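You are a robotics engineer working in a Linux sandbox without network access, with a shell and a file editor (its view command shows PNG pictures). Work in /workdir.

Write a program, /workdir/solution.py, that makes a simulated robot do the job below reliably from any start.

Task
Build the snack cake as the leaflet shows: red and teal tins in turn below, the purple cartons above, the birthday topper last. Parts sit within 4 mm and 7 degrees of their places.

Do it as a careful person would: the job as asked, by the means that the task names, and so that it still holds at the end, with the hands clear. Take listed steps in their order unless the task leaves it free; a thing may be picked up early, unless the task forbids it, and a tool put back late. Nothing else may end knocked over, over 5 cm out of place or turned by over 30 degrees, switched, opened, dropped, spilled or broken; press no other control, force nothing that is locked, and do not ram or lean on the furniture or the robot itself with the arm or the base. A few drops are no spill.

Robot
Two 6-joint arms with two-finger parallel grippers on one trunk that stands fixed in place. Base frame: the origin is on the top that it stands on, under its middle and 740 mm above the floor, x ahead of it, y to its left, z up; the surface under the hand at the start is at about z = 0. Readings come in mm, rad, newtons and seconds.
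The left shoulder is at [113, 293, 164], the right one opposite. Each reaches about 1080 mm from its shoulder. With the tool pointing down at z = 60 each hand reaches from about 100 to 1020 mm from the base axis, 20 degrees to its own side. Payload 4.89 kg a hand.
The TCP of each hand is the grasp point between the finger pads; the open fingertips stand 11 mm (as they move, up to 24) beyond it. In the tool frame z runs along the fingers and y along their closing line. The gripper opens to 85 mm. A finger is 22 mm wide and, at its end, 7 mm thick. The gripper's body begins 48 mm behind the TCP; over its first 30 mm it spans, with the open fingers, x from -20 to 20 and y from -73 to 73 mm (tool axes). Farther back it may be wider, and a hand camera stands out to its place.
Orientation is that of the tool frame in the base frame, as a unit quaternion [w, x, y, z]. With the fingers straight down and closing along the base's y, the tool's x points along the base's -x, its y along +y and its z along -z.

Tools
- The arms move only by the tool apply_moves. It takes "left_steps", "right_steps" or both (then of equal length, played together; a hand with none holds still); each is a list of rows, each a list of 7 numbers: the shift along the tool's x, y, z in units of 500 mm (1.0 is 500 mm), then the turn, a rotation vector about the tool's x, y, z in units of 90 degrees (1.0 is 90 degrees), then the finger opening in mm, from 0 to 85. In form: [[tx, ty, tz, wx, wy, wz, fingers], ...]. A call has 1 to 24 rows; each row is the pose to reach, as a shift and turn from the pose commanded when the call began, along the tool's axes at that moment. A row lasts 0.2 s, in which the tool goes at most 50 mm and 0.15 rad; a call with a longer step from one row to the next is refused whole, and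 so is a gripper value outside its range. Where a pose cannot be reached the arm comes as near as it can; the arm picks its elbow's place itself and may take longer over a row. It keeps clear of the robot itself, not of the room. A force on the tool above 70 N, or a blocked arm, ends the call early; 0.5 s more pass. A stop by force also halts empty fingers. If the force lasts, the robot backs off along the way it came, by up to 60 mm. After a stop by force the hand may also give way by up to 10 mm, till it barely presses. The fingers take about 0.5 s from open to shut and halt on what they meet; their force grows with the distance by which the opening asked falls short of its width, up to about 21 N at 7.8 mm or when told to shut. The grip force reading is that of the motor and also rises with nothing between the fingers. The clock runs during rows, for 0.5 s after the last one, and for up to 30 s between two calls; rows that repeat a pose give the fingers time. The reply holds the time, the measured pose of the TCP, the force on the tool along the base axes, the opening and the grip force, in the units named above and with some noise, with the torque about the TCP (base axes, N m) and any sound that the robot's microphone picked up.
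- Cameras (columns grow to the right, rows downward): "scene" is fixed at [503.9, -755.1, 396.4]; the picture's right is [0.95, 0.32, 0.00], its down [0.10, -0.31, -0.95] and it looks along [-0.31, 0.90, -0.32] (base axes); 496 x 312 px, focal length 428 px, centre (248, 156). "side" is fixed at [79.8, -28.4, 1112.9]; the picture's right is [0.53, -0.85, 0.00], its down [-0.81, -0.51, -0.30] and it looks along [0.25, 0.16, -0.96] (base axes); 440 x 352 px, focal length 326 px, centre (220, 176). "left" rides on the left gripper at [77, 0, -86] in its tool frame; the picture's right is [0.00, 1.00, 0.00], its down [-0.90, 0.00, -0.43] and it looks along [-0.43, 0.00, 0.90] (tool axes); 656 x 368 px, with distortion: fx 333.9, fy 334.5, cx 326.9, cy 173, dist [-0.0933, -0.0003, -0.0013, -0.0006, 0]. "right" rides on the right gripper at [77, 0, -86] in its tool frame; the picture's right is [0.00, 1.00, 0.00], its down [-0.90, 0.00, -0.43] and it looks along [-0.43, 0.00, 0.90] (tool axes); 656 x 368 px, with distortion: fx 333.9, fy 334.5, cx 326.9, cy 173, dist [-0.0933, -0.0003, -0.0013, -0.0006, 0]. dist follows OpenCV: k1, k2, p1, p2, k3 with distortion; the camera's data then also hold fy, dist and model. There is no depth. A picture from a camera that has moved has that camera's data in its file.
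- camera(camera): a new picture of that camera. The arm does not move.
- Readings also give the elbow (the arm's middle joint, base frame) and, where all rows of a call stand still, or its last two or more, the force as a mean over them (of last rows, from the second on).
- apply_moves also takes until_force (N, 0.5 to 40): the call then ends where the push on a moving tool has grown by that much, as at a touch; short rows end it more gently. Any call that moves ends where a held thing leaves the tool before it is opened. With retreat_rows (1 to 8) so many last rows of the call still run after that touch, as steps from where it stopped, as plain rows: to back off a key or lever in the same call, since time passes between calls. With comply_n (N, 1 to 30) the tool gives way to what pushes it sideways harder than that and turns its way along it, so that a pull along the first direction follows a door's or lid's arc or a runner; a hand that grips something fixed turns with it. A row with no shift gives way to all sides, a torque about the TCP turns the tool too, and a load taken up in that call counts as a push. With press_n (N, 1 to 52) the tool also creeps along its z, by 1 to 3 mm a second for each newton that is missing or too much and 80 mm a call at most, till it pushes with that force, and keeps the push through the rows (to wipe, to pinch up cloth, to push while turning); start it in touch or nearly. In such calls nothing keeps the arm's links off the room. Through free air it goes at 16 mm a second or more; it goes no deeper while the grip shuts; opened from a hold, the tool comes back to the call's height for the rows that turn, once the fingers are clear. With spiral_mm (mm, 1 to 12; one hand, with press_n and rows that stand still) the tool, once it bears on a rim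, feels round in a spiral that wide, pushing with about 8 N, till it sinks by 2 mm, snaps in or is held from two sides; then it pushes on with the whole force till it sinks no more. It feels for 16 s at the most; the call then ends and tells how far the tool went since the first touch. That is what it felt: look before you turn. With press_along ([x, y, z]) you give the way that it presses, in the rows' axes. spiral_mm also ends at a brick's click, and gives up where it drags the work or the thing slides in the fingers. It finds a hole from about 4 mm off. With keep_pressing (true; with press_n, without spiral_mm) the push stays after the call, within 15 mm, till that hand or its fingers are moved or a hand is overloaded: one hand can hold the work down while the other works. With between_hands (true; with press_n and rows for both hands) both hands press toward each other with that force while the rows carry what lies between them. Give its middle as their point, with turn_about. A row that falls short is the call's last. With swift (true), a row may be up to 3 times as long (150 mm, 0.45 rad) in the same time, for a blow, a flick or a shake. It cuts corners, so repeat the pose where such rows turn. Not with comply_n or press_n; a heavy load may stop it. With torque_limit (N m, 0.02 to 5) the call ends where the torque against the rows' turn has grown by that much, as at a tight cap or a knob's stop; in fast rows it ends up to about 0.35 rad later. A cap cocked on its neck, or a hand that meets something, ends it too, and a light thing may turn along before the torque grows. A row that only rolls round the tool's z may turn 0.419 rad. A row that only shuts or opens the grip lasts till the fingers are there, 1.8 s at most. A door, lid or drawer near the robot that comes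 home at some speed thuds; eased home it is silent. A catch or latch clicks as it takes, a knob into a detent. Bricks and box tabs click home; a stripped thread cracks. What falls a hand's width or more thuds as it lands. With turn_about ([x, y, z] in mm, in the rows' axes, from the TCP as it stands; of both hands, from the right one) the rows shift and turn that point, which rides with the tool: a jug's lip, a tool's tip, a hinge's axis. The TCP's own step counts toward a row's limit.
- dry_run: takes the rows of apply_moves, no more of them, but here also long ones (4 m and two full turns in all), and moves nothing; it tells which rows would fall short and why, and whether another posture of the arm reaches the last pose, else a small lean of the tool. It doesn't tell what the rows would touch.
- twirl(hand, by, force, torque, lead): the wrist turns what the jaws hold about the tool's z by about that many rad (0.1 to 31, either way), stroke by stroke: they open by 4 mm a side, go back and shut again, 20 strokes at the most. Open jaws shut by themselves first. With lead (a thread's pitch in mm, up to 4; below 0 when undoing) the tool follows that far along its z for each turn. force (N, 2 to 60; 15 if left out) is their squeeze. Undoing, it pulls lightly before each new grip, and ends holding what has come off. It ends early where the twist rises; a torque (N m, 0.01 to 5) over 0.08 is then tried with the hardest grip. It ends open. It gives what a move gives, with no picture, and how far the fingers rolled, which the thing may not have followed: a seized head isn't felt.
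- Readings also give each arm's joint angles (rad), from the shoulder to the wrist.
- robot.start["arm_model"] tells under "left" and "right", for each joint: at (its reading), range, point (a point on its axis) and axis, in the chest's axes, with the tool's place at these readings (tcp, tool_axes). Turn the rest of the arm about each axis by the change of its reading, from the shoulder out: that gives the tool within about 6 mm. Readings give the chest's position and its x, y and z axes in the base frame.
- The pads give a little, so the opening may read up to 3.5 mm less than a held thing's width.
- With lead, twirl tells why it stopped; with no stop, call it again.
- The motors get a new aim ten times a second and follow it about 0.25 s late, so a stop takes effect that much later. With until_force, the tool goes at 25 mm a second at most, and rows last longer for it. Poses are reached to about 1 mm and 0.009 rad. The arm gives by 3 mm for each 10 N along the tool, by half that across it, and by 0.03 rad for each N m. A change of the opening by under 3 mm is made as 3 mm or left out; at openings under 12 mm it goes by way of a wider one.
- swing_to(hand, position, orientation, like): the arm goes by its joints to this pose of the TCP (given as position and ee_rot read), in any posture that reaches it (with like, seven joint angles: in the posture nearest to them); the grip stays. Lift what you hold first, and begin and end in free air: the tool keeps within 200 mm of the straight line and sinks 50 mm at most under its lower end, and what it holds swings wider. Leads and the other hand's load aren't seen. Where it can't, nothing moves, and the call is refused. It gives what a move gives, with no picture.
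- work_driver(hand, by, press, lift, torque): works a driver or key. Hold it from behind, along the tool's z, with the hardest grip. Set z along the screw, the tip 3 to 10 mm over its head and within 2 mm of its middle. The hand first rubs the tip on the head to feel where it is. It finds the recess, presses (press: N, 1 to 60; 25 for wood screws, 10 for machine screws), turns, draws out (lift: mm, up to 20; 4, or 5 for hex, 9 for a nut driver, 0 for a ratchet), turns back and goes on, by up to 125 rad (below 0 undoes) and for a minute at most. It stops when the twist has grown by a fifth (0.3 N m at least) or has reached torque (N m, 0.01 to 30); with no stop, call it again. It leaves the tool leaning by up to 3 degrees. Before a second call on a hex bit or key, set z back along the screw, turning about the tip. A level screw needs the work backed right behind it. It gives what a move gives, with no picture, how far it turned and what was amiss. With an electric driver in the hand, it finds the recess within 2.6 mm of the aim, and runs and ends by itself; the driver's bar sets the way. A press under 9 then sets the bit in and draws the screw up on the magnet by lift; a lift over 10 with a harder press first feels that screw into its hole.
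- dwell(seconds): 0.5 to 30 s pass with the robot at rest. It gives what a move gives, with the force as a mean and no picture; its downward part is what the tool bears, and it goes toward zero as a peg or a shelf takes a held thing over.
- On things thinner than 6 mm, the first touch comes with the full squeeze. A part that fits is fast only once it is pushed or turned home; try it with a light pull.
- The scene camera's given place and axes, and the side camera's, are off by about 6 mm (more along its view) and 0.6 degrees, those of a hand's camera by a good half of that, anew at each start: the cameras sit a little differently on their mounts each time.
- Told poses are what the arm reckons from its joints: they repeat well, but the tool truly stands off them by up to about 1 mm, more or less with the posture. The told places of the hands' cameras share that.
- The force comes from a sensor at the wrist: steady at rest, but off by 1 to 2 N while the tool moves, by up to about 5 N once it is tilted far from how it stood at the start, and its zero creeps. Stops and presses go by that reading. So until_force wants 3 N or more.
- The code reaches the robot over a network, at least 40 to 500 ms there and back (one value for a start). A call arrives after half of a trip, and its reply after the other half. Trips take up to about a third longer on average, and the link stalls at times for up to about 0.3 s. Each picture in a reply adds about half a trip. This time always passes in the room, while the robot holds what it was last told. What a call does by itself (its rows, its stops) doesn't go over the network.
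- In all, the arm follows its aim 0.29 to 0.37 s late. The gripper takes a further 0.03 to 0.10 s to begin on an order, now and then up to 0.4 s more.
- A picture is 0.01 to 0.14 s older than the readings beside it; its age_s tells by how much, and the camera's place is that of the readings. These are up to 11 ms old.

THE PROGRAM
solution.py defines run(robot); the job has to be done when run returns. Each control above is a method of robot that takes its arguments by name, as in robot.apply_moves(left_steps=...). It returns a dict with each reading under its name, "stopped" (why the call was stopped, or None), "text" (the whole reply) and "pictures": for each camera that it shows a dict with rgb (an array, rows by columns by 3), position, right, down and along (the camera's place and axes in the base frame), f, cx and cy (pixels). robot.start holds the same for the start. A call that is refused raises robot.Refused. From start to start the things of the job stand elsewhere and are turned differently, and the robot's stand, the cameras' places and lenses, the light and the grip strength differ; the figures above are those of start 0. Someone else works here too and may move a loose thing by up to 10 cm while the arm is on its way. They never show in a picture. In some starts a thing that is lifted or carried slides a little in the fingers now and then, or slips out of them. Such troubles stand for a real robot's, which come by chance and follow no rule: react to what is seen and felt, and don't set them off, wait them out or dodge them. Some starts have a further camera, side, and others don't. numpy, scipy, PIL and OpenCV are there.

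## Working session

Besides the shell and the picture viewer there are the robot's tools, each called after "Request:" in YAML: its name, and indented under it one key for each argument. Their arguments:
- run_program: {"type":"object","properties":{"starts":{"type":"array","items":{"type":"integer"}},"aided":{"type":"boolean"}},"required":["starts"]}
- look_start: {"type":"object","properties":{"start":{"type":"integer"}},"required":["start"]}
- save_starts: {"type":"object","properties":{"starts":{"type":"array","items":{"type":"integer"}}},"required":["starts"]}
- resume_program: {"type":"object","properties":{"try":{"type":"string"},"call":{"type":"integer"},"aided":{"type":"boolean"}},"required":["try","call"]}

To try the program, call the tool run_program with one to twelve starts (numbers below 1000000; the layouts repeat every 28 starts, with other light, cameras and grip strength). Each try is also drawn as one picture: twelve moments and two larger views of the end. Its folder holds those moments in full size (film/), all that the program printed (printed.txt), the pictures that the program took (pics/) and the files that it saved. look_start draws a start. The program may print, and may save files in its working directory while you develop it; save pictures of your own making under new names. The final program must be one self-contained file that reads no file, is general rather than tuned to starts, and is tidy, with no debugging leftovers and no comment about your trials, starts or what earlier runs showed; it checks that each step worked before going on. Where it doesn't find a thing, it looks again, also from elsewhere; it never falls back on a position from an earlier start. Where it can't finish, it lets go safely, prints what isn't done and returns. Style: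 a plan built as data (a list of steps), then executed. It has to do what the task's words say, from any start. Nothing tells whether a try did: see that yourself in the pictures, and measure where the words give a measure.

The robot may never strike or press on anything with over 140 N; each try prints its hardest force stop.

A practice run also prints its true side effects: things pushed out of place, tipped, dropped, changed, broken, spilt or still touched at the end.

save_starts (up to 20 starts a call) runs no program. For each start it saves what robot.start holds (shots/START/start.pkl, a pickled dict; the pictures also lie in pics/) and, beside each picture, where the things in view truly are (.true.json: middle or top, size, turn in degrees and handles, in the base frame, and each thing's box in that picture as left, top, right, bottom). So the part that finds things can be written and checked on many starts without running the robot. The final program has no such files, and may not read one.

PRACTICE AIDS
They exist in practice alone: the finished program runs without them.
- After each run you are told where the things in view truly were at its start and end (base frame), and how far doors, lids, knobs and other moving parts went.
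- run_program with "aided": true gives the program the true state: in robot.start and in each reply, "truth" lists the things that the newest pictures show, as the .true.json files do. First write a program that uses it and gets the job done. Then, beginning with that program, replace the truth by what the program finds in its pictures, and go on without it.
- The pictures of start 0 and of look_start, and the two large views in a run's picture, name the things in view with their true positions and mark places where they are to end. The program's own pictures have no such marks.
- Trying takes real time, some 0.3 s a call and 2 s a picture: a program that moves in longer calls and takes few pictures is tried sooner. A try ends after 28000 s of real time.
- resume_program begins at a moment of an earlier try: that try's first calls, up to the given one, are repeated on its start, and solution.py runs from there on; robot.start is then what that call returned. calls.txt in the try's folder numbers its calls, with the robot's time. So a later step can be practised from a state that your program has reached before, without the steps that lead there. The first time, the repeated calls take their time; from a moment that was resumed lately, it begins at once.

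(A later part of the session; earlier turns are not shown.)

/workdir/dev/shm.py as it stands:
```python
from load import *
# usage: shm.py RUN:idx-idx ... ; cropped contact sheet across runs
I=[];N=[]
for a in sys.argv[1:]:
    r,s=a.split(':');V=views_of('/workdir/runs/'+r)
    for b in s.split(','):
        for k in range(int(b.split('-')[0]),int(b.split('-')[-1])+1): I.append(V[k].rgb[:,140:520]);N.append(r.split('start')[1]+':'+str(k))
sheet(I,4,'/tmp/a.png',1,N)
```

Request:
run_program:
  starts: [2,9,11,12,13,15,16,18,22,24,26,27]
  aided: true

```text
start 2: the program ran to its end; ended at 696 s after 369 calls; force stops 0; side effects: none; picture: runs/046_start2/film.png
truly, at the start (base frame, mm): round cake board middle [335.0, 0.0, 19.0], turned -90.0 degrees; square pillar middle [364.0, 300.0, 52.0], turned -143.0 degrees; red wafer roll tin middle [330.0, 180.0, 45.0], turned -130.0 degrees; teal wafer roll tin middle [115.0, 94.0, 45.0], turned 61.0 degrees; red wafer roll tin middle [264.0, 273.0, 45.0], turned -124.0 degrees; teal wafer roll tin middle [438.0, 190.0, 45.0], turned -115.0 degrees; red wafer roll tin middle [424.0, 401.0, 45.0], turned -173.0 degrees; teal wafer roll tin middle [162.0, 322.0, 45.0], turned -168.0 degrees; middle tier middle [403.0, -221.0, 42.0], turned -160.0 degrees; plum drop carton middle [198.0, 112.0, 31.0], turned -46.0 degrees; plum drop carton middle [163.0, -17.0, 31.0], turned -38.0 degrees; plum drop carton middle [199.0, -139.0, 31.0], turned -152.0 degrees; plum drop carton middle [268.0, -279.0, 31.0], turned -175.0 degrees; top tier middle [306.0, -403.0, 22.0], turned -154.0 degrees; birthday topper middle [454.0, 299.0, 57.0], turned -115.0 degrees; leaflet middle [620.0, 38.0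, 133.0], turned -92.0 degrees
truly, at the end (base frame, mm): round cake board middle [335.0, 0.0, 19.0], turned -90.0 degrees; square pillar middle [335.0, 0.0, 68.0], turned -179.0 degrees; red wafer roll tin middle [277.0, 33.0, 61.0], turned -129.0 degrees; teal wafer roll tin middle [394.0, -34.0, 61.0], turned 60.0 degrees; red wafer roll tin middle [335.0, -68.0, 61.0], turned -167.0 degrees; teal wafer roll tin middle [335.0, 67.0, 61.0], turned -115.0 degrees; red wafer roll tin middle [394.0, 33.0, 61.0], turned -173.0 degrees; teal wafer roll tin middle [277.0, -35.0, 61.0], turned 162.0 degrees; middle tier middle [335.0, 0.0, 147.0], turned -179.0 degrees; plum drop carton middle [385.0, 0.0, 142.0], turned -89.0 degrees; plum drop carton middle [335.0, -51.0, 142.0], turned 1.0 degrees; plum drop carton middle [334.0, 49.0, 142.0], turned -179.0 degrees; plum drop carton middle [285.0, -1.0, 142.0], turned -89.0 degrees; top tier middle [335.0, 0.0, 197.0], turned -179.0 degrees; birthday topper middle [335.0, 0.0, 247.0], turned -89.0 degrees; topper holder middle [455.0, 299.0, 15.0], turned 65.0 degrees
truly, parts that move: ceiling light switch rocker turns from -7 (shut) to 7 (open) degrees: 7 at the start, 7 to 7 on the way, 7 at the end
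Setback: a part is not where it was.
The cake is built.

start 9: the program ran to its end; ended at 1099 s after 461 calls; force stops 0; side effects: none; picture: runs/046_start9/film.png
truly, at the start (base frame, mm): round cake board middle [264.0, 442.0, 19.0], turned 91.0 degrees; square pillar middle [357.0, 604.0, 52.0], turned -32.0 degrees; red wafer roll tin middle [424.0, 518.0, 45.0], turned 108.0 degrees; teal wafer roll tin middle [278.0, 677.0, 45.0], turned 83.0 degrees; red wafer roll tin middle [262.0, 771.0, 45.0], turned -76.0 degrees; teal wafer roll tin middle [521.0, 795.0, 45.0], turned -18.0 degrees; red wafer roll tin middle [153.0, 660.0, 45.0], turned 163.0 degrees; teal wafer roll tin middle [492.0, 707.0, 45.0], turned 98.0 degrees; middle tier middle [432.0, 243.0, 42.0], turned -95.0 degrees; plum drop carton middle [83.0, 9.0, 31.0], turned 127.0 degrees; plum drop carton middle [418.0, 432.0, 31.0], turned 143.0 degrees; plum drop carton middle [318.0, 256.0, 31.0], turned 161.0 degrees; top tier middle [491.0, 0.0, 22.0], turned -44.0 degrees; birthday topper middle [438.0, 604.0, 57.0], turned -61.0 degrees
truly, at the end (base frame, mm): round cake board middle [265.0, 441.0, 19.0], turned 90.0 degrees; square pillar middle [265.0, 441.0, 68.0], turned -89.0 degrees; red wafer roll tin middle [266.0, 374.0, 61.0], turned 108.0 degrees; teal wafer roll tin middle [324.0, 408.0, 61.0], turned 83.0 degrees; red wafer roll tin middle [324.0, 475.0, 61.0], turned -75.0 degrees; teal wafer roll tin middle [264.0, 509.0, 61.0], turned -16.0 degrees; red wafer roll tin middle [206.0, 475.0, 61.0], turned -105.0 degrees; teal wafer roll tin middle [207.0, 408.0, 61.0], turned 142.0 degrees; middle tier middle [265.0, 441.0, 148.0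], turned -88.0 degrees; plum drop carton middle [83.0, 9.0, 31.0], turned 127.0 degrees; plum drop carton middle [315.0, 442.0, 142.0], turned 92.0 degrees; plum drop carton middle [162.0, 590.0, 18.0], turned -143.0 degrees; plum drop carton middle [266.0, 392.0, 142.0], turned 2.0 degrees; top tier middle [491.0, 0.0, 22.0], turned -44.0 degrees; birthday topper middle [438.0, 604.0, 57.0], turned -61.0 degrees; yellow t-shirt middle [307.0, -419.0, 32.0], its own corners (two of the hem, then the upper outer ends) [[386.0, -414.0, 1.0], [314.0, -423.0, 1.0], [258.0, -321.0, 1.0], [362.0, -496.0, 1.0]], the middle of its top edge [223.0, -397.0, 5.0], 20% lying open
Setback: the carton did not stay in its place.
Setback: the left arm was stopped: stopped in row 4 (left hand): the held thing left the tool; the commanded pose is now the measured one.
Setback: a part is not where it was.
Setback: the part is not between the fingers.
Setback: the part is not between the fingers.
Setback: the part is not between the fingers.
Not in place: carton, carton, top tier, topper.

start 11: the program ran to its end; ended at 738 s after 410 calls; force stops 0; side effects: none; picture: runs/046_start11/film.png
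truly, at the start (base frame, mm): round cake board middle [348.0, 425.0, 19.0], turned -79.0 degrees; square pillar middle [88.0, 535.0, 52.0], turned -111.0 degrees; red wafer roll tin middle [176.0, 530.0, 45.0], turned -86.0 degrees; teal wafer roll tin middle [174.0, 816.0, 45.0], turned -19.0 degrees; red wafer roll tin middle [453.0, 588.0, 45.0], turned -84.0 degrees; teal wafer roll tin middle [205.0, 749.0, 45.0], turned -7.0 degrees; red wafer roll tin middle [289.0, 746.0, 45.0], turned 167.0 degrees; teal wafer roll tin middle [328.0, 836.0, 45.0], turned -24.0 degrees; middle tier middle [401.0, 160.0, 42.0], turned -76.0 degrees; plum drop carton middle [270.0, 57.0, 31.0], turned -97.0 degrees; plum drop carton middle [197.0, -19.0, 31.0], turned 146.0 degrees; plum drop carton middle [141.0, 53.0, 31.0], turned 118.0 degrees; plum drop carton middle [173.0, 138.0, 31.0], turned 31.0 degrees; top tier middle [138.0, 260.0, 22.0], turned 72.0 degrees; birthday topper middle [371.0, 624.0, 57.0], turned -80.0 degrees; topper holder middle [371.0, 624.0, 15.0], turned 100.0 degrees
truly, at the end (base frame, mm): round cake board middle [348.0, 425.0, 19.0], turned -79.0 degrees; square pillar middle [347.0, 425.0, 68.0], turned -170.0 degrees; red wafer roll tin middle [284.0, 448.0, 61.0], turned -135.0 degrees; teal wafer roll tin middle [411.0, 402.0, 61.0], turned -52.0 degrees; red wafer roll tin middle [360.0, 359.0, 61.0], turned -88.0 degrees; teal wafer roll tin middle [336.0, 492.0, 61.0], turned -11.0 degrees; red wafer roll tin middle [399.0, 469.0, 61.0], turned 163.0 degrees; teal wafer roll tin middle [296.0, 381.0, 61.0], turned -31.0 degrees; middle tier middle [347.0, 425.0, 147.0], turned -80.0 degrees; plum drop carton middle [396.0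, 433.0, 142.0], turned -79.0 degrees; plum drop carton middle [356.0, 376.0, 142.0], turned -169.0 degrees; plum drop carton middle [338.0, 474.0, 142.0], turned -170.0 degrees; plum drop carton middle [297.0, 415.0, 142.0], turned 101.0 degrees; top tier middle [346.0, 425.0, 197.0], turned 100.0 degrees; birthday topper middle [347.0, 424.0, 247.0], turned -79.0 degrees; topper holder middle [371.0, 624.0, 15.0], turned 100.0 degrees
The cake is built.

start 12: the program ran to its end; ended at 861 s after 451 calls; force stops 0; side effects: none; picture: runs/046_start12/film.png
truly, at the start (base frame, mm): round cake board middle [335.0, 0.0, 19.0], turned -90.0 degrees; square pillar middle [357.0, 234.0, 52.0], turned -8.0 degrees; red wafer roll tin middle [475.0, 5.0, 45.0], turned 23.0 degrees; teal wafer roll tin middle [462.0, 273.0, 45.0], turned 8.0 degrees; red wafer roll tin middle [163.0, 253.0, 45.0], turned -64.0 degrees; teal wafer roll tin middle [275.0, 147.0, 45.0], turned 167.0 degrees; red wafer roll tin middle [384.0, 420.0, 45.0], turned 130.0 degrees; teal wafer roll tin middle [480.0, 110.0, 45.0], turned -84.0 degrees; middle tier middle [391.0, -215.0, 42.0], turned -86.0 degrees; plum drop carton middle [456.0, -422.0, 31.0], turned -53.0 degrees; plum drop carton middle [516.0, -344.0, 31.0], turned 69.0 degrees; plum drop carton middle [352.0, -363.0, 31.0], turned -57.0 degrees; plum drop carton middle [183.0, 23.0, 31.0], turned -111.0 degrees; top tier middle [196.0, -315.0, 22.0], turned 73.0 degrees; birthday topper middle [323.0, 333.0, 57.0], turned -81.0 degrees; ceiling light switch rocker middle [734.0, 400.0, 403.0], turned to 7.0 degrees (shut -7.0, open 7.0)
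truly, at the end (base frame, mm): round cake board middle [334.0, 1.0, 19.0], turned -90.0 degrees; square pillar middle [335.0, 1.0, 68.0], turned 1.0 degrees; red wafer roll tin middle [335.0, -66.0, 61.0], turned 23.0 degrees; teal wafer roll tin middle [276.0, -33.0, 61.0], turned 10.0 degrees; red wafer roll tin middle [276.0, 35.0, 61.0], turned -107.0 degrees; teal wafer roll tin middle [335.0, 69.0, 61.0], turned 166.0 degrees; red wafer roll tin middle [393.0, 36.0, 61.0], turned 53.0 degrees; teal wafer roll tin middle [393.0, -32.0, 61.0], turned -83.0 degrees; middle tier middle [335.0, 1.0, 147.0], turned -90.0 degrees; plum drop carton middle [335.0, 51.0, 142.0], turned 1.0 degrees; plum drop carton middle [335.0, -49.0, 142.0], turned -179.0 degrees; plum drop carton middle [285.0, 0.0, 142.0], turned -89.0 degrees; plum drop carton middle [385.0, 1.0, 142.0], turned -90.0 degrees; top tier middle [335.0, 1.0, 197.0], turned 90.0 degrees; birthday topper middle [335.0, 1.0, 247.0], turned -89.0 degrees; leaflet middle [626.0, 1.0, 133.0], turned -89.0 degrees
truly, parts that move: ceiling light switch rocker turns from -7 (shut) to 7 (open) degrees: 7 at the start, 7 to 7 on the way, 7 at the end
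Setback: a part is not where it was.
The cake is built.

start 13: the program ran to its end; ended at 712 s after 377 calls; force stops 0; side effects: none; picture: runs/046_start13/film.png
truly, at the start (base frame, mm): round cake board middle [335.0, 494.0, 19.0], turned -92.0 degrees; square pillar middle [117.0, 713.0, 52.0], turned -154.0 degrees; red wafer roll tin middle [390.0, 678.0, 45.0], turned 57.0 degrees; teal wafer roll tin middle [479.0, 485.0, 45.0], turned 177.0 degrees; red wafer roll tin middle [456.0, 944.0, 45.0], turned 101.0 degrees; teal wafer roll tin middle [106.0, 635.0, 45.0], turned 86.0 degrees; red wafer roll tin middle [295.0, 777.0, 45.0], turned -160.0 degrees; teal wafer roll tin middle [415.0, 869.0, 45.0], turned -86.0 degrees; middle tier middle [312.0, 243.0, 42.0], turned -10.0 degrees; plum drop carton middle [180.0, 121.0, 31.0], turned 4.0 degrees; plum drop carton middle [300.0, 76.0, 31.0], turned 133.0 degrees; plum drop carton middle [149.0, 538.0, 31.0], turned 30.0 degrees; plum drop carton middle [183.0, 372.0, 31.0], turned 104.0 degrees; top tier middle [523.0, 200.0, 22.0], turned -144.0 degrees; birthday topper middle [375.0, 778.0, 57.0], turned -111.0 degrees; topper holder middle [375.0, 778.0, 15.0], turned 69.0 degrees
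truly, at the end (base frame, mm): round cake board middle [335.0, 493.0, 19.0], turned -92.0 degrees; square pillar middle [335.0, 493.0, 68.0], turned 179.0 degrees; red wafer roll tin middle [277.0, 529.0, 61.0], turned 56.0 degrees; teal wafer roll tin middle [275.0, 461.0, 61.0], turned 174.0 degrees; red wafer roll tin middle [332.0, 426.0, 61.0], turned 100.0 degrees; teal wafer roll tin middle [392.0, 458.0, 61.0], turned 113.0 degrees; red wafer roll tin middle [394.0, 525.0, 61.0], turned -161.0 degrees; teal wafer roll tin middle [336.0, 561.0, 61.0], turned -89.0 degrees; middle tier middle [334.0, 493.0, 147.0], turned -1.0 degrees; plum drop carton middle [335.0, 543.0, 142.0], turned 179.0 degrees; plum drop carton middle [384.0, 492.0, 142.0], turned 89.0 degrees; plum drop carton middle [333.0, 442.0, 142.0], turned -1.0 degrees; plum drop carton middle [284.0, 493.0, 142.0], turned 88.0 degrees; top tier middle [334.0, 492.0, 197.0], turned 179.0 degrees; birthday topper middle [335.0, 494.0, 247.0], turned -91.0 degrees; yellow t-shirt middle [307.0, -319.0, 32.0], its own corners (two of the hem, then the upper outer ends) [[386.0, -315.0, 1.0], [314.0, -323.0, 1.0], [258.0, -221.0, 1.0], [362.0, -396.0, 1.0]], the middle of its top edge [223.0, -297.0, 5.0], 20% lying open
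The cake is built.

start 15: the program ran to its end; ended at 682 s after 370 calls; force stops 0; side effects: none; picture: runs/046_start15/film.png
truly, at the start (base frame, mm): round cake board middle [377.0, 9.0, 19.0], turned -87.0 degrees; square pillar middle [439.0, 148.0, 52.0], turned -92.0 degrees; red wafer roll tin middle [184.0, 107.0, 45.0], turned 0.0 degrees; teal wafer roll tin middle [192.0, 238.0, 45.0], turned 78.0 degrees; red wafer roll tin middle [287.0, 265.0, 45.0], turned -125.0 degrees; teal wafer roll tin middle [350.0, 164.0, 45.0], turned -58.0 degrees; red wafer roll tin middle [484.0, 426.0, 45.0], turned -51.0 degrees; teal wafer roll tin middle [597.0, 263.0, 45.0], turned -82.0 degrees; middle tier middle [386.0, -225.0, 42.0], turned 5.0 degrees; plum drop carton middle [201.0, 47.0, 31.0], turned -151.0 degrees; plum drop carton middle [94.0, -92.0, 31.0], turned -176.0 degrees; plum drop carton middle [144.0, 6.0, 31.0], turned 87.0 degrees; plum drop carton middle [217.0, -191.0, 31.0], turned 15.0 degrees; top tier middle [203.0, -285.0, 22.0], turned 48.0 degrees; birthday topper middle [447.0, 227.0, 57.0], turned -96.0 degrees; ceiling light switch rocker middle [734.0, 400.0, 403.0], turned to 7.0 degrees (shut -7.0, open 7.0)
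truly, at the end (base frame, mm): round cake board middle [378.0, 9.0, 19.0], turned -87.0 degrees; square pillar middle [378.0, 9.0, 68.0], turned -86.0 degrees; red wafer roll tin middle [382.0, -59.0, 61.0], turned 2.0 degrees; teal wafer roll tin middle [375.0, 76.0, 61.0], turned 80.0 degrees; red wafer roll tin middle [318.0, 40.0, 61.0], turned -122.0 degrees; teal wafer roll tin middle [322.0, -28.0, 61.0], turned -55.0 degrees; red wafer roll tin middle [435.0, 45.0, 61.0], turned -49.0 degrees; teal wafer roll tin middle [438.0, -22.0, 61.0], turned -78.0 degrees; middle tier middle [378.0, 8.0, 147.0], turned 4.0 degrees; plum drop carton middle [328.0, 5.0, 142.0], turned -87.0 degrees; plum drop carton middle [381.0, -42.0, 142.0], turned -176.0 degrees; plum drop carton middle [428.0, 11.0, 142.0], turned 94.0 degrees; plum drop carton middle [375.0, 58.0, 142.0], turned 3.0 degrees; top tier middle [377.0, 8.0, 197.0], turned 3.0 degrees; birthday topper middle [376.0, 7.0, 247.0], turned -86.0 degrees; leaflet middle [623.0, -18.0, 133.0], turned -88.0 degrees
truly, parts that move: ceiling light switch rocker turns from -7 (shut) to 7 (open) degrees: 7 at the start, 7 to 7 on the way, 7 at the end; door lever turns from 0 (shut) to 40 (open) degrees: -0 at the start, -0 to -0 on the way, -0 at the end
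The cake is built.

start 16: the program ran to its end; ended at 820 s after 461 calls; force stops 0; side effects: cake tin3 broken; picture: runs/046_start16/film.png
truly, at the start (base frame, mm): round cake board middle [328.0, -21.0, 19.0], turned -88.0 degrees; square pillar middle [404.0, 286.0, 52.0], turned 76.0 degrees; red wafer roll tin middle [249.0, 139.0, 45.0], turned -155.0 degrees; teal wafer roll tin middle [216.0, 252.0, 45.0], turned 114.0 degrees; red wafer roll tin middle [318.0, 413.0, 45.0], turned 145.0 degrees; teal wafer roll tin middle [132.0, 100.0, 45.0], turned -131.0 degrees; red wafer roll tin middle [515.0, 394.0, 45.0], turned 172.0 degrees; teal wafer roll tin middle [284.0, 207.0, 45.0], turned -10.0 degrees; middle tier middle [437.0, -234.0, 42.0], turned -2.0 degrees; plum drop carton middle [159.0, -285.0, 31.0], turned 32.0 degrees; plum drop carton middle [306.0, -247.0, 31.0], turned 80.0 degrees; plum drop carton middle [363.0, -363.0, 31.0], turned 35.0 degrees; plum drop carton middle [169.0, 19.0, 31.0], turned -122.0 degrees; top tier middle [195.0, -199.0, 22.0], turned 82.0 degrees; birthday topper middle [456.0, 189.0, 57.0], turned -93.0 degrees; leaflet middle [632.0, 23.0, 133.0], turned -90.0 degrees
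truly, at the end (base frame, mm): round cake board middle [328.0, -21.0, 19.0], turned -88.0 degrees; square pillar middle [328.0, -21.0, 68.0], turned 92.0 degrees; red wafer roll tin middle [268.0, 11.0, 61.0], turned -153.0 degrees; teal wafer roll tin middle [270.0, -56.0, 61.0], turned 130.0 degrees; red wafer roll tin middle [330.0, -88.0, 61.0], turned 144.0 degrees; teal wafer roll tin middle [388.0, -51.0, 60.0], turned -88.0 degrees; red wafer roll tin middle [385.0, 14.0, 61.0], turned 171.0 degrees; teal wafer roll tin middle [325.0, 46.0, 61.0], turned -9.0 degrees; middle tier middle [328.0, -21.0, 147.0], turned 3.0 degrees; plum drop carton middle [330.0, -71.0, 142.0], turned -177.0 degrees; plum drop carton middle [377.0, -18.0, 142.0], turned 93.0 degrees; plum drop carton middle [278.0, -23.0, 142.0], turned 92.0 degrees; plum drop carton middle [325.0, 29.0, 142.0], turned -177.0 degrees; top tier middle [328.0, -21.0, 197.0], turned 93.0 degrees; birthday topper middle [328.0, -21.0, 247.0], turned -87.0 degrees; topper holder middle [456.0, 189.0, 15.0], turned 87.0 degrees
Setback: the fingers did not close on the teal tin.
Setback: a part is not where it was.
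Setback: the fingers did not close on the teal tin.
Setback: the hand met something on its way down.
The cake is built.

start 18: the program ran to its end; ended at 740 s after 404 calls; force stops 0; side effects: none; picture: runs/046_start18/film.png
truly, at the start (base frame, mm): round cake board middle [277.0, 287.0, 19.0], turned 96.0 degrees; square pillar middle [165.0, 594.0, 52.0], turned 9.0 degrees; red wafer roll tin middle [342.0, 481.0, 45.0], turned -179.0 degrees; teal wafer roll tin middle [430.0, 457.0, 45.0], turned -40.0 degrees; red wafer roll tin middle [360.0, 612.0, 45.0], turned -9.0 degrees; teal wafer roll tin middle [292.0, 617.0, 45.0], turned -176.0 degrees; red wafer roll tin middle [246.0, 461.0, 45.0], turned 94.0 degrees; teal wafer roll tin middle [269.0, 707.0, 45.0], turned -17.0 degrees; middle tier middle [280.0, 75.0, 42.0], turned -103.0 degrees; plum drop carton middle [208.0, -62.0, 31.0], turned -135.0 degrees; plum drop carton middle [430.0, 335.0, 31.0], turned 173.0 degrees; plum drop carton middle [133.0, -56.0, 31.0], turned -24.0 degrees; plum drop carton middle [161.0, 141.0, 31.0], turned 105.0 degrees; top tier middle [465.0, -68.0, 22.0], turned 107.0 degrees; birthday topper middle [450.0, 594.0, 57.0], turned -107.0 degrees; topper holder middle [450.0, 594.0, 15.0], turned 73.0 degrees
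truly, at the end (base frame, mm): round cake board middle [277.0, 288.0, 19.0], turned 96.0 degrees; square pillar middle [277.0, 288.0, 68.0], turned 6.0 degrees; red wafer roll tin middle [332.0, 327.0, 61.0], turned -175.0 degrees; teal wafer roll tin middle [223.0, 248.0, 61.0], turned -35.0 degrees; red wafer roll tin middle [284.0, 220.0, 61.0], turned -1.0 degrees; teal wafer roll tin middle [339.0, 260.0, 61.0], turned 176.0 degrees; red wafer roll tin middle [216.0, 316.0, 61.0], turned 55.0 degrees; teal wafer roll tin middle [271.0, 356.0, 61.0], turned -9.0 degrees; middle tier middle [278.0, 288.0, 147.0], turned -84.0 degrees; plum drop carton middle [327.0, 293.0, 142.0], turned -85.0 degrees; plum drop carton middle [272.0, 338.0, 142.0], turned -173.0 degrees; plum drop carton middle [283.0, 239.0, 142.0], turned 6.0 degrees; plum drop carton middle [228.0, 283.0, 142.0], turned 96.0 degrees; top tier middle [278.0, 289.0, 197.0], turned 96.0 degrees; birthday topper middle [278.0, 289.0, 247.0], turned -83.0 degrees; yellow t-shirt middle [307.0, -519.0, 32.0], its own corners (two of the hem, then the upper outer ends) [[386.0, -515.0, 1.0], [314.0, -523.0, 1.0], [258.0, -421.0, 1.0], [362.0, -596.0, 1.0]], the middle of its top edge [223.0, -497.0, 5.0], 20% lying open
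The cake is built.

start 22: the program ran to its end; ended at 724 s after 381 calls; force stops 0; side effects: none; picture: runs/046_start22/film.png
truly, at the start (base frame, mm): round cake board middle [356.0, 113.0, 19.0], turned -89.0 degrees; square pillar middle [362.0, 540.0, 52.0], turned 177.0 degrees; red wafer roll tin middle [468.0, 367.0, 45.0], turned 119.0 degrees; teal wafer roll tin middle [206.0, 56.0, 45.0], turned 146.0 degrees; red wafer roll tin middle [133.0, 144.0, 45.0], turned -77.0 degrees; teal wafer roll tin middle [327.0, 472.0, 45.0], turned 145.0 degrees; red wafer roll tin middle [169.0, 318.0, 45.0], turned 25.0 degrees; teal wafer roll tin middle [343.0, 294.0, 45.0], turned -50.0 degrees; middle tier middle [342.0, -109.0, 42.0], turned -84.0 degrees; plum drop carton middle [178.0, -142.0, 31.0], turned -153.0 degrees; plum drop carton middle [278.0, -318.0, 31.0], turned 37.0 degrees; plum drop carton middle [253.0, -224.0, 31.0], turned -45.0 degrees; plum drop carton middle [336.0, -254.0, 31.0], turned 161.0 degrees; top tier middle [537.0, -266.0, 22.0], turned 177.0 degrees; birthday topper middle [391.0, 380.0, 57.0], turned -101.0 degrees; leaflet middle [624.0, 100.0, 133.0], turned -90.0 degrees
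truly, at the end (base frame, mm): round cake board middle [356.0, 112.0, 19.0], turned -89.0 degrees; square pillar middle [355.0, 112.0, 68.0], turned 91.0 degrees; red wafer roll tin middle [357.0, 44.0, 61.0], turned 122.0 degrees; teal wafer roll tin middle [415.0, 79.0, 61.0], turned 145.0 degrees; red wafer roll tin middle [413.0, 147.0, 61.0], turned -77.0 degrees; teal wafer roll tin middle [354.0, 179.0, 61.0], turned -19.0 degrees; red wafer roll tin middle [296.0, 144.0, 61.0], turned -48.0 degrees; teal wafer roll tin middle [298.0, 76.0, 61.0], turned -47.0 degrees; middle tier middle [355.0, 112.0, 147.0], turned -89.0 degrees; plum drop carton middle [405.0, 112.0, 142.0], turned -89.0 degrees; plum drop carton middle [354.0, 162.0, 142.0], turned -178.0 degrees; plum drop carton middle [306.0, 110.0, 142.0], turned -89.0 degrees; plum drop carton middle [356.0, 62.0, 142.0], turned 180.0 degrees; top tier middle [356.0, 111.0, 197.0], turned -179.0 degrees; birthday topper middle [356.0, 111.0, 247.0], turned -89.0 degrees; leaflet middle [624.0, 100.0, 133.0], turned -90.0 degrees
Setback: the part is not between the fingers.
The cake is built.

start 24: the program ran to its end; ended at 776 s after 371 calls; force stops 0; side effects: none; picture: runs/046_start24/film.png
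truly, at the start (base frame, mm): round cake board middle [253.0, 45.0, 19.0], turned -91.0 degrees; square pillar middle [413.0, 273.0, 52.0], turned -136.0 degrees; red wafer roll tin middle [209.0, 362.0, 45.0], turned 38.0 degrees; teal wafer roll tin middle [295.0, 233.0, 45.0], turned 91.0 degrees; red wafer roll tin middle [442.0, 126.0, 45.0], turned 135.0 degrees; teal wafer roll tin middle [402.0, -42.0, 45.0], turned 68.0 degrees; red wafer roll tin middle [589.0, 294.0, 45.0], turned -161.0 degrees; teal wafer roll tin middle [482.0, 267.0, 45.0], turned 27.0 degrees; middle tier middle [282.0, -202.0, 42.0], turned -87.0 degrees; plum drop carton middle [149.0, -281.0, 31.0], turned 37.0 degrees; plum drop carton middle [309.0, -323.0, 31.0], turned -126.0 degrees; plum drop carton middle [338.0, -423.0, 31.0], turned -39.0 degrees; plum drop carton middle [404.0, -142.0, 31.0], turned 26.0 degrees; top tier middle [445.0, -293.0, 22.0], turned -32.0 degrees; birthday topper middle [337.0, 312.0, 57.0], turned -54.0 degrees; ceiling light switch rocker middle [734.0, 400.0, 403.0], turned to 7.0 degrees (shut -7.0, open 7.0)
truly, at the end (base frame, mm): round cake board middle [253.0, 45.0, 19.0], turned -91.0 degrees; square pillar middle [253.0, 45.0, 68.0], turned 179.0 degrees; red wafer roll tin middle [195.0, 80.0, 61.0], turned -124.0 degrees; teal wafer roll tin middle [254.0, 113.0, 61.0], turned 90.0 degrees; red wafer roll tin middle [251.0, -23.0, 61.0], turned 133.0 degrees; teal wafer roll tin middle [311.0, 10.0, 61.0], turned 66.0 degrees; red wafer roll tin middle [312.0, 77.0, 61.0], turned -163.0 degrees; teal wafer roll tin middle [194.0, 13.0, 61.0], turned 26.0 degrees; middle tier middle [253.0, 46.0, 147.0], turned -91.0 degrees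; plum drop carton middle [254.0, 95.0, 142.0], turned -1.0 degrees; plum drop carton middle [303.0, 44.0, 142.0], turned -91.0 degrees; plum drop carton middle [203.0, 46.0, 142.0], turned -91.0 degrees; plum drop carton middle [252.0, -4.0, 142.0], turned -2.0 degrees; top tier middle [253.0, 46.0, 197.0], turned -1.0 degrees; birthday topper middle [253.0, 46.0, 247.0], turned -91.0 degrees; leaflet middle [609.0, 5.0, 133.0], turned -90.0 degrees
truly, parts that move: ceiling light switch rocker turns from -7 (shut) to 7 (open) degrees: 7 at the start, 7 to 7 on the way, 7 at the end
The cake is built.

start 26: the program ran to its end; ended at 839 s after 411 calls; force stops 0; side effects: none; picture: runs/046_start26/film.png
truly, at the start (base frame, mm): round cake board middle [314.0, -7.0, 19.0], turned -87.0 degrees; square pillar middle [277.0, 202.0, 52.0], turned 77.0 degrees; red wafer roll tin middle [340.0, 187.0, 45.0], turned -36.0 degrees; teal wafer roll tin middle [475.0, 49.0, 45.0], turned -145.0 degrees; red wafer roll tin middle [420.0, 143.0, 45.0], turned 80.0 degrees; teal wafer roll tin middle [302.0, 302.0, 45.0], turned -102.0 degrees; red wafer roll tin middle [208.0, 260.0, 45.0], turned -115.0 degrees; teal wafer roll tin middle [491.0, 288.0, 45.0], turned 12.0 degrees; middle tier middle [392.0, -208.0, 42.0], turned -95.0 degrees; plum drop carton middle [125.0, 29.0, 31.0], turned 8.0 degrees; plum drop carton middle [248.0, -202.0, 31.0], turned 7.0 degrees; plum drop carton middle [211.0, -385.0, 31.0], turned -123.0 degrees; plum drop carton middle [70.0, -194.0, 31.0], turned 38.0 degrees; top tier middle [352.0, -413.0, 22.0], turned -4.0 degrees; birthday topper middle [414.0, 280.0, 57.0], turned -86.0 degrees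; ceiling light switch rocker middle [734.0, 400.0, 403.0], turned to 7.0 degrees (shut -7.0, open 7.0)
truly, at the end (base frame, mm): round cake board middle [312.0, -7.0, 19.0], turned -87.0 degrees; square pillar middle [313.0, -7.0, 68.0], turned 92.0 degrees; red wafer roll tin middle [252.0, 24.0, 61.0], turned -33.0 degrees; teal wafer roll tin middle [309.0, 60.0, 61.0], turned -140.0 degrees; red wafer roll tin middle [369.0, 30.0, 61.0], turned 82.0 degrees; teal wafer roll tin middle [255.0, -44.0, 61.0], turned -99.0 degrees; red wafer roll tin middle [316.0, -75.0, 61.0], turned -157.0 degrees; teal wafer roll tin middle [373.0, -37.0, 61.0], turned 16.0 degrees; middle tier middle [313.0, -8.0, 147.0], turned -88.0 degrees; plum drop carton middle [263.0, -10.0, 142.0], turned 92.0 degrees; plum drop carton middle [310.0, 42.0, 142.0], turned 2.0 degrees; plum drop carton middle [315.0, -57.0, 142.0], turned 3.0 degrees; plum drop carton middle [363.0, -5.0, 142.0], turned -87.0 degrees; top tier middle [313.0, -8.0, 197.0], turned 3.0 degrees; birthday topper middle [314.0, -8.0, 247.0], turned -87.0 degrees; leaflet middle [630.0, 11.0, 133.0], turned -90.0 degrees
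truly, parts that move: ceiling light switch rocker turns from -7 (shut) to 7 (open) degrees: 7 at the start, 7 to 7 on the way, 7 at the end
Setback: the left arm can't reach.
Setback: the left arm fell short.
The cake is built.

start 27: the program ran to its end; ended at 1344 s after 398 calls; force stops 0; side effects: none; picture: runs/046_start27/film.png
truly, at the start (base frame, mm): round cake board middle [374.0, 25.0, 19.0], turned -97.0 degrees; square pillar middle [105.0, 136.0, 52.0], turned -2.0 degrees; red wafer roll tin middle [306.0, 410.0, 45.0], turned 11.0 degrees; teal wafer roll tin middle [89.0, 223.0, 45.0], turned 62.0 degrees; red wafer roll tin middle [379.0, 215.0, 45.0], turned -106.0 degrees; teal wafer roll tin middle [167.0, -17.0, 45.0], turned 32.0 degrees; red wafer roll tin middle [385.0, 391.0, 45.0], turned -104.0 degrees; teal wafer roll tin middle [217.0, 170.0, 45.0], turned -2.0 degrees; middle tier middle [331.0, -251.0, 42.0], turned -96.0 degrees; plum drop carton middle [504.0, -240.0, 31.0], turned -131.0 degrees; plum drop carton middle [321.0, -436.0, 31.0], turned 143.0 degrees; plum drop carton middle [94.0, -221.0, 31.0], turned -77.0 degrees; plum drop carton middle [172.0, -325.0, 31.0], turned 127.0 degrees; top tier middle [496.0, -354.0, 22.0], turned -40.0 degrees; birthday topper middle [298.0, 236.0, 57.0], turned -86.0 degrees; topper holder middle [298.0, 236.0, 15.0], turned 94.0 degrees
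truly, at the end (base frame, mm): round cake board middle [374.0, 26.0, 19.0], turned -96.0 degrees; square pillar middle [374.0, 25.0, 68.0], turned -6.0 degrees; red wafer roll tin middle [319.0, 66.0, 61.0], turned 6.0 degrees; teal wafer roll tin middle [381.0, 93.0, 61.0], turned 71.0 degrees; red wafer roll tin middle [367.0, -42.0, 61.0], turned -99.0 degrees; teal wafer roll tin middle [429.0, -14.0, 61.0], turned 27.0 degrees; red wafer roll tin middle [435.0, 53.0, 61.0], turned -110.0 degrees; teal wafer roll tin middle [312.0, -2.0, 61.0], turned -9.0 degrees; middle tier middle [331.0, -251.0, 42.0], turned -96.0 degrees; plum drop carton middle [504.0, -240.0, 31.0], turned -131.0 degrees; plum drop carton middle [321.0, -436.0, 31.0], turned 143.0 degrees; plum drop carton middle [94.0, -221.0, 31.0], turned -77.0 degrees; plum drop carton middle [172.0, -325.0, 31.0], turned 127.0 degrees; top tier middle [496.0, -354.0, 22.0], turned -40.0 degrees; birthday topper middle [298.0, 236.0, 57.0], turned -86.0 degrees; topper holder middle [298.0, 236.0, 15.0], turned 94.0 degrees
truly, parts that move: ceiling light switch rocker turns from -7 (shut) to 7 (open) degrees: 7 at the start, 7 to 7 on the way, 7 at the end
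Setback: a part is not where it was.
Setback: a part is not where it was.
Setback: can't find the carton or the top tier.
Setback: can't find the top tier or the middle tier.
Setback: can't find the top tier or the middle tier.
Setback: can't find the top tier or the middle tier or the topper.
Setback: can't find the top tier or the middle tier.
Not in place: middle tier, carton, carton, carton, carton, top tier, topper.
```

```bash
cd /workdir; python dev/sum.py 46 | cut -c1-900; echo; awk '/== teal tin/{n++} n>=3' runs/046_start16/log.txt | head -75 | cut -c1-110 | grep -v "see [^t]\|see top"
```

```text
046_start11 (dry3, 4, 5, 6,/15) (dry3, 4, 5, 6,/15) (dry3, 4, 5, 6,/15) (dry3, 4, 5, 6,/15) (dry3, 4, 5, 6,/15) | pilL60 | teaL | redL | redL | teaL | teaL | redL23 | midL | carL | carL | carL | carL | toptiL23 ~0.78(-1,0,3,1d) (dry12, 13, 14,/15) (dry12, 13, 14,/15) (dry12, 13, 14,/15) (dry12, 13, 14,/15) (dry12, 13, 14,/15) (dry12, 13, 14,/15) (dry12, 13, 14,/15) (dry12, 13, 14,/15) (dry12, 13, 14,/15) (dry12, 13, 14,/15) (dry12, 13, 14,/15) | topL38 END [] 738.40
046_start12 | pilL | teaL | redR | redL15 | teaL | teaL ~0.96(-1,-0,-4,2d) miss(3,2d@59) | redL15 ~0.67(-4,-0,-2,2d) | midR | carR ~0.86(4,0,-8,17d) miss(7,17d@80) | carL | carR | carR [a part is not where it was @99] | carR | toptiR23 | topL30 END [] 860.60
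046_start13 | pilL | redL | teaL | teaL | redL | redL | teaL15 ~0.87(-3,0,4,1d) ~0.88(0,0,-6,2d) miss(3,2d@64) | midL | carL | carL | carL23 | carL30 | toptiL | topL30 END [] 712.10
046_start15 | pilL | teaL | redR | redL | teaL | teaL | redL | midR | carR | carL | carL | carR | toptiR15 | topL30 END [] 682.30
046_start16 | pilL | redL | teaL [the fingers did not close on the teal tin @31] | teaL | teaR [a part is not where it was @40] | teaR [the fingers did not close on the teal tin @43] | teaL [the hand met something on its way down @45] | teaL | redL | redL | teaL | midR | carL | carR | carR | carR38 | toptiR | topL30 END [] 820.10
046_start18 | tea>L | pilL15 | teaL | redL | redL | teaL | teaL | redL15 | midL | carL | carL | carL | carL | toptiL | topL38 END [] 739.60
046_start2 | pilL | redL | teaL | teaL [a part is not where it was @37] | teaL | redL | redL (dry3, 4, 5, 6,/15) (dry3, 4, 5, 6,/15) (dry3, 4, 5, 6,/15) (dry3, 4, 5, 6,/15) (dry3, 4, 5, 6,/15) | teaL38 | midR | carR | carL | carL | carR | toptiR15 | topL30 END [] 696.10
046_start22 | pilL45 [the part is not between the fingers @18] | pilL38 | teaL | redL | redL | teaL | teaL23 | redL30 | midL | carR | carL | carR | carR | toptiR | topL30 END [] 723.60
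046_start24 | pilL | redL | teaR | teaL | redL | redL23 | teaL | midR | carR | carR | carR | carR38 | toptiR (dry3, 4, 5, 6,/15) | topR30 END [] 775.80
046_start26 | pilL | redL | teaL | teaL | redL | redL | teaL | midR | carR | carR15 | carL15 [the left arm can't reach @86] [the left arm fell short @86] | carR38 | carR23 | toptiR (dry8/21) (dry7/21) | topR30 END [] 839.40
046_start27 | pilL | teaL | redL | redR | teaL | teaL15 | redL | midR gone carton [ 500.25 -243.45   -0.02] [a part is not where it was @66] gone middle tier [ 330.78 -252.5    -0.02] gone top tier [ 496.36 -353.03   -0.05] gone carton [ 315.47 -442.18    0.01] gone carton [ 169.33 -331.71    0.03] gone topper [298.52 237.62   5.14] | midR gone carton [ 503.44 -240.09   -0.05] [a part is not where it was @78] gone carton [  90.49 -224.74   -0.01] gone middle tier [ 330.82 -252.3    -0.13] gone topper [298.76 234.96   5.01] gone top tier [ 496.13 -355.42   -0.05] gone topper [296.84 257.35   5.99] [can't find the carton or the top tier @93] gone middle tier [ 330.03 -250.07    0.  ] gone carton [ 168.12 -324.43    0.01] gone carton [ 503.99 -240.9    -0.01] gone carton [  93.66 -220.39    0.  ] gone carton [ 320.59 -437.66   -0.05] gone carton [ 164.28 -334.56    1.89] [can't find the top
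046_start9 | red>L | pilL15 | redL15 | teaL | teaL | redL (dry3, 4, 5, 6,/15) (dry3, 4, 5, 6,/15) (dry3, 4, 5, 6,/15) (dry3, 4, 5, 6,/15) | redL30 | teaL23 | midL15 | carL (dry3, 4, 5, 6,/15) (dry3, 4, 5, 6,/15) | carL15 ~0.80(-2,-0,4,3d) [the carton did not stay in its place @93] (dry14, 15, 16,/18) (dry14, 15, 16,/18) (dry14, 15, 16,/18) (dry14, 15, 16,/18) | carL23 miss(18,10d@105) [the left arm was stopped: stopped in row 4 (left hand): the he @105] (dry12, 13, 14,/15) (dry15, 16, 17,/18) (dry15, 16, 17,/18) (dry12, 13, 14,/15) (dry15, 16, 17,/18) (dry15, 16, 17,/18) (dry15, 16, 17,/18) | carL (dry2, 3, 4, 5,/15) (dry2, 3, 4, 5,/15) (dry2, 3, 4, 5,/15) (dry2, 3, 4, 5,/15) (dry2, 3, 4, 5,/15) (dry2, 3, 4, 5,/15) (dry2, 3, 4, 5,/15) (dry2, 3, 4, 5,/15) (dry2, 3, 4, 5,/15) (dry2, 3, 4, 5,/15) | carL23 [a part is not where it was @116] | carL23 gone carton [83.63  7.68 -0.01] [the part i

== teal tin True right 3.20 0.00 253.00 #40
  see teal tin 0.44/217 [0.4 -0.4 0.0 0.0 0.0 -0.0]
TROUBLE a part is not where it was #41
find teal tin 1.15 [130.36 100.01  -0.05] 0.00
== teal tin True right 3.20 0.00 261.60 #42
  see teal tin 0.46/212 [-0.7 -0.5 0.0 0.0 0.0 0.0] #43
  see teal tin 0.34/359 [0.2 0.0 -0.1 0.0 0.0 -0.0]
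  touch 1.00 41.30 0.8
  touch 1.08 41.30 0.3
  touch 1.33 41.30 0.2
  touch 1.58 40.20 0.0
  touch 1.83 40.20 0.1
  touch 2.08 40.20 0.0
  touch 2.33 40.20 0.1
  touch 2.58 39.20 0.1
  touch 2.83 39.20 0.0
  touch 3.08 39.20 0.0
  touch 3.33 39.20 0.0
  touch 3.58 38.50 0.4
  gap 38.50 0.1
TROUBLE the fingers did not close on the teal tin #44
find teal tin 1.08 [133.88 115.55   0.02] 0.00
== teal tin True left 3.27 0.00 315.70 #45
  see teal tin 0.11/237 [-1.1 -10.8 0.0 0.0 0.0 0.0]
  stop 0 stopped in row 6 (left hand): the force on the tool changed by as much as was asked; the c
TROUBLE the hand met something on its way down #46
find teal tin 1.00 None None #47
find teal tin 1.07 [127.8   99.07  -0.03] 0.00
== teal tin True left 3.27 0.00 347.30 #48
  see teal tin 0.37/233 [0.9 -0.3 -0.5 0.0 0.0 0.0] #49
  see teal tin 0.44/391 [0.3 0.6 -0.1 0.0 0.0 0.0]
  touch 1.00 41.30 0.1
  touch 1.25 41.30 0.0
  touch 1.50 40.20 0.2
  touch 1.75 40.20 0.1
  touch 2.00 40.20 0.0
  touch 2.25 40.20 0.1
  touch 2.50 39.50 0.5
  touch 2.58 39.50 0.4
  touch 2.83 39.50 0.1
  touch 3.08 39.50 1.4
  gap 39.50 1.4 #50
  see teal tin 0.52/252 [-1.3 1.0 -0.0 0.0 0.0 -0.0]
  gripped [126.91  99.97  -0.06] 0.01
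  load 0.96 [0.0 0.0 0.0 0.0 0.0 0.0] 2.4 #51
  cake 0.86/1118 [0.3 -0.4 -0.5 0.0 0.0 -0.1]
  load 0.97 [0.0 0.0 0.0 0.0 0.0 0.0] 2.0 #52
  cake 0.81/1258 [-0.2 0.4 -0.1 0.0 0.0 -0.1]
  load 0.93 [0.4 0.3 -1.0 -0.1 -0.0 1.5] 1.1 #53
  in [0.9 0.8 -0.1 0.1 -0.4 -1.4] [-0.3 -0.6  2.2] #54
  placed teal tin 0.41/217 [1.6 0.2 -0.1 -0.0 -0.8 -0.1]
  placed red tin 0.75/84 [-0.2 0.0 -0.0 0.2 0.1 -0.0]
  placed teal tin 0.00/0 [0.0 -0.0 -0.0 0.0 0.0 -0.0]
== red tin True left 2.77 0.00 404.10 #55
  see teal tin 0.90/216 [-0.0 -0.2 -0.2 0.0 0.0 0.0]
  see teal tin 0.86/168 [0.1 0.2 -0.0 0.0 0.0 -0.0]
  touch 1.00 41.60 1.0
  touch 1.08 41.60 0.6
  touch 1.16 41.30 1.8
```

```bash
cd /workdir; awk '/== teal tin/{n++} n>=1&&n<2' runs/046_start16/log.txt | head -32 | cut -c1-110 | tr '\n' ';'; echo; grep -m3 "noway dry" runs/046_start9/log.txt | cut -c1-260;  grep  "noway dry" runs/046_start11/log.txt | tail -1| cut -c1-260; cd dev; python shm.py 046_start16:29-32,42-45,49
```

```text
== teal tin True left 2.79 0.00 155.00 #30;  see teal tin 0.65/237 [2.8 -3.3 -0.2 0.0 0.0 0.0];  see red tin 0.90/179 [4.5 -2.1 -0.0 0.0 0.0 -0.0];  see carton 0.94/86 [2.4 -3.4 -0.2 0.0 0.0 0.5] #31;  see teal tin 0.70/395 [0.0 0.2 0.4 0.0 0.0 -0.0];  see red tin 0.95/97 [0.4 -0.1 -0.0 0.0 0.0 0.0];  see carton 1.00/11 [0.6 -0.8 0.0 0.0 0.0 0.8];  touch 1.00 43.00 0.1;  touch 1.25 41.30 0.1;  touch 1.50 40.20 0.1;  touch 1.75 40.20 0.0;  touch 2.00 40.20 0.0;  touch 2.25 40.20 0.0;  touch 2.50 39.20 0.1;  touch 2.75 39.20 0.0;  touch 3.00 39.20 0.1;  touch 3.25 39.20 0.0;  touch 3.50 38.50 0.0;  touch 3.75 38.50 0.0;  gap 38.50 0.0;TROUBLE the fingers did not close on the teal tin #32;find teal tin 1.10 [129.26 100.12   0.04] 0.00;
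noway dry 15 left hand would fall short: row 3, 4, 5, 6, 7, 8, 9, 10 (row 3: joint 6 at its end (1 is at the shoulder); short by 55.0 mm and 1.745 rad; another posture of the arm reaches the last pose)
noway dry 15 left hand would fall short: row 3, 4, 5, 6, 7, 8, 9, 10 (row 3: joint 6 at its end (1 is at the shoulder); short by 55.0 mm and 1.728 rad; another posture of the arm reaches the last pose)
noway dry 15 left hand would fall short: row 3, 4, 5, 6, 7, 8, 9, 10 (row 3: joint 6 at its end (1 is at the shoulder); short by 55.0 mm and 1.71 rad; another posture of the arm reaches the last pose)
noway dry 15 left hand would fall short: row 12, 13, 14, 15 (row 12: joint 6 at its end (1 is at the shoulder); short by 20.0 mm and 1.885 rad; another posture of the arm reaches the last pose)
```

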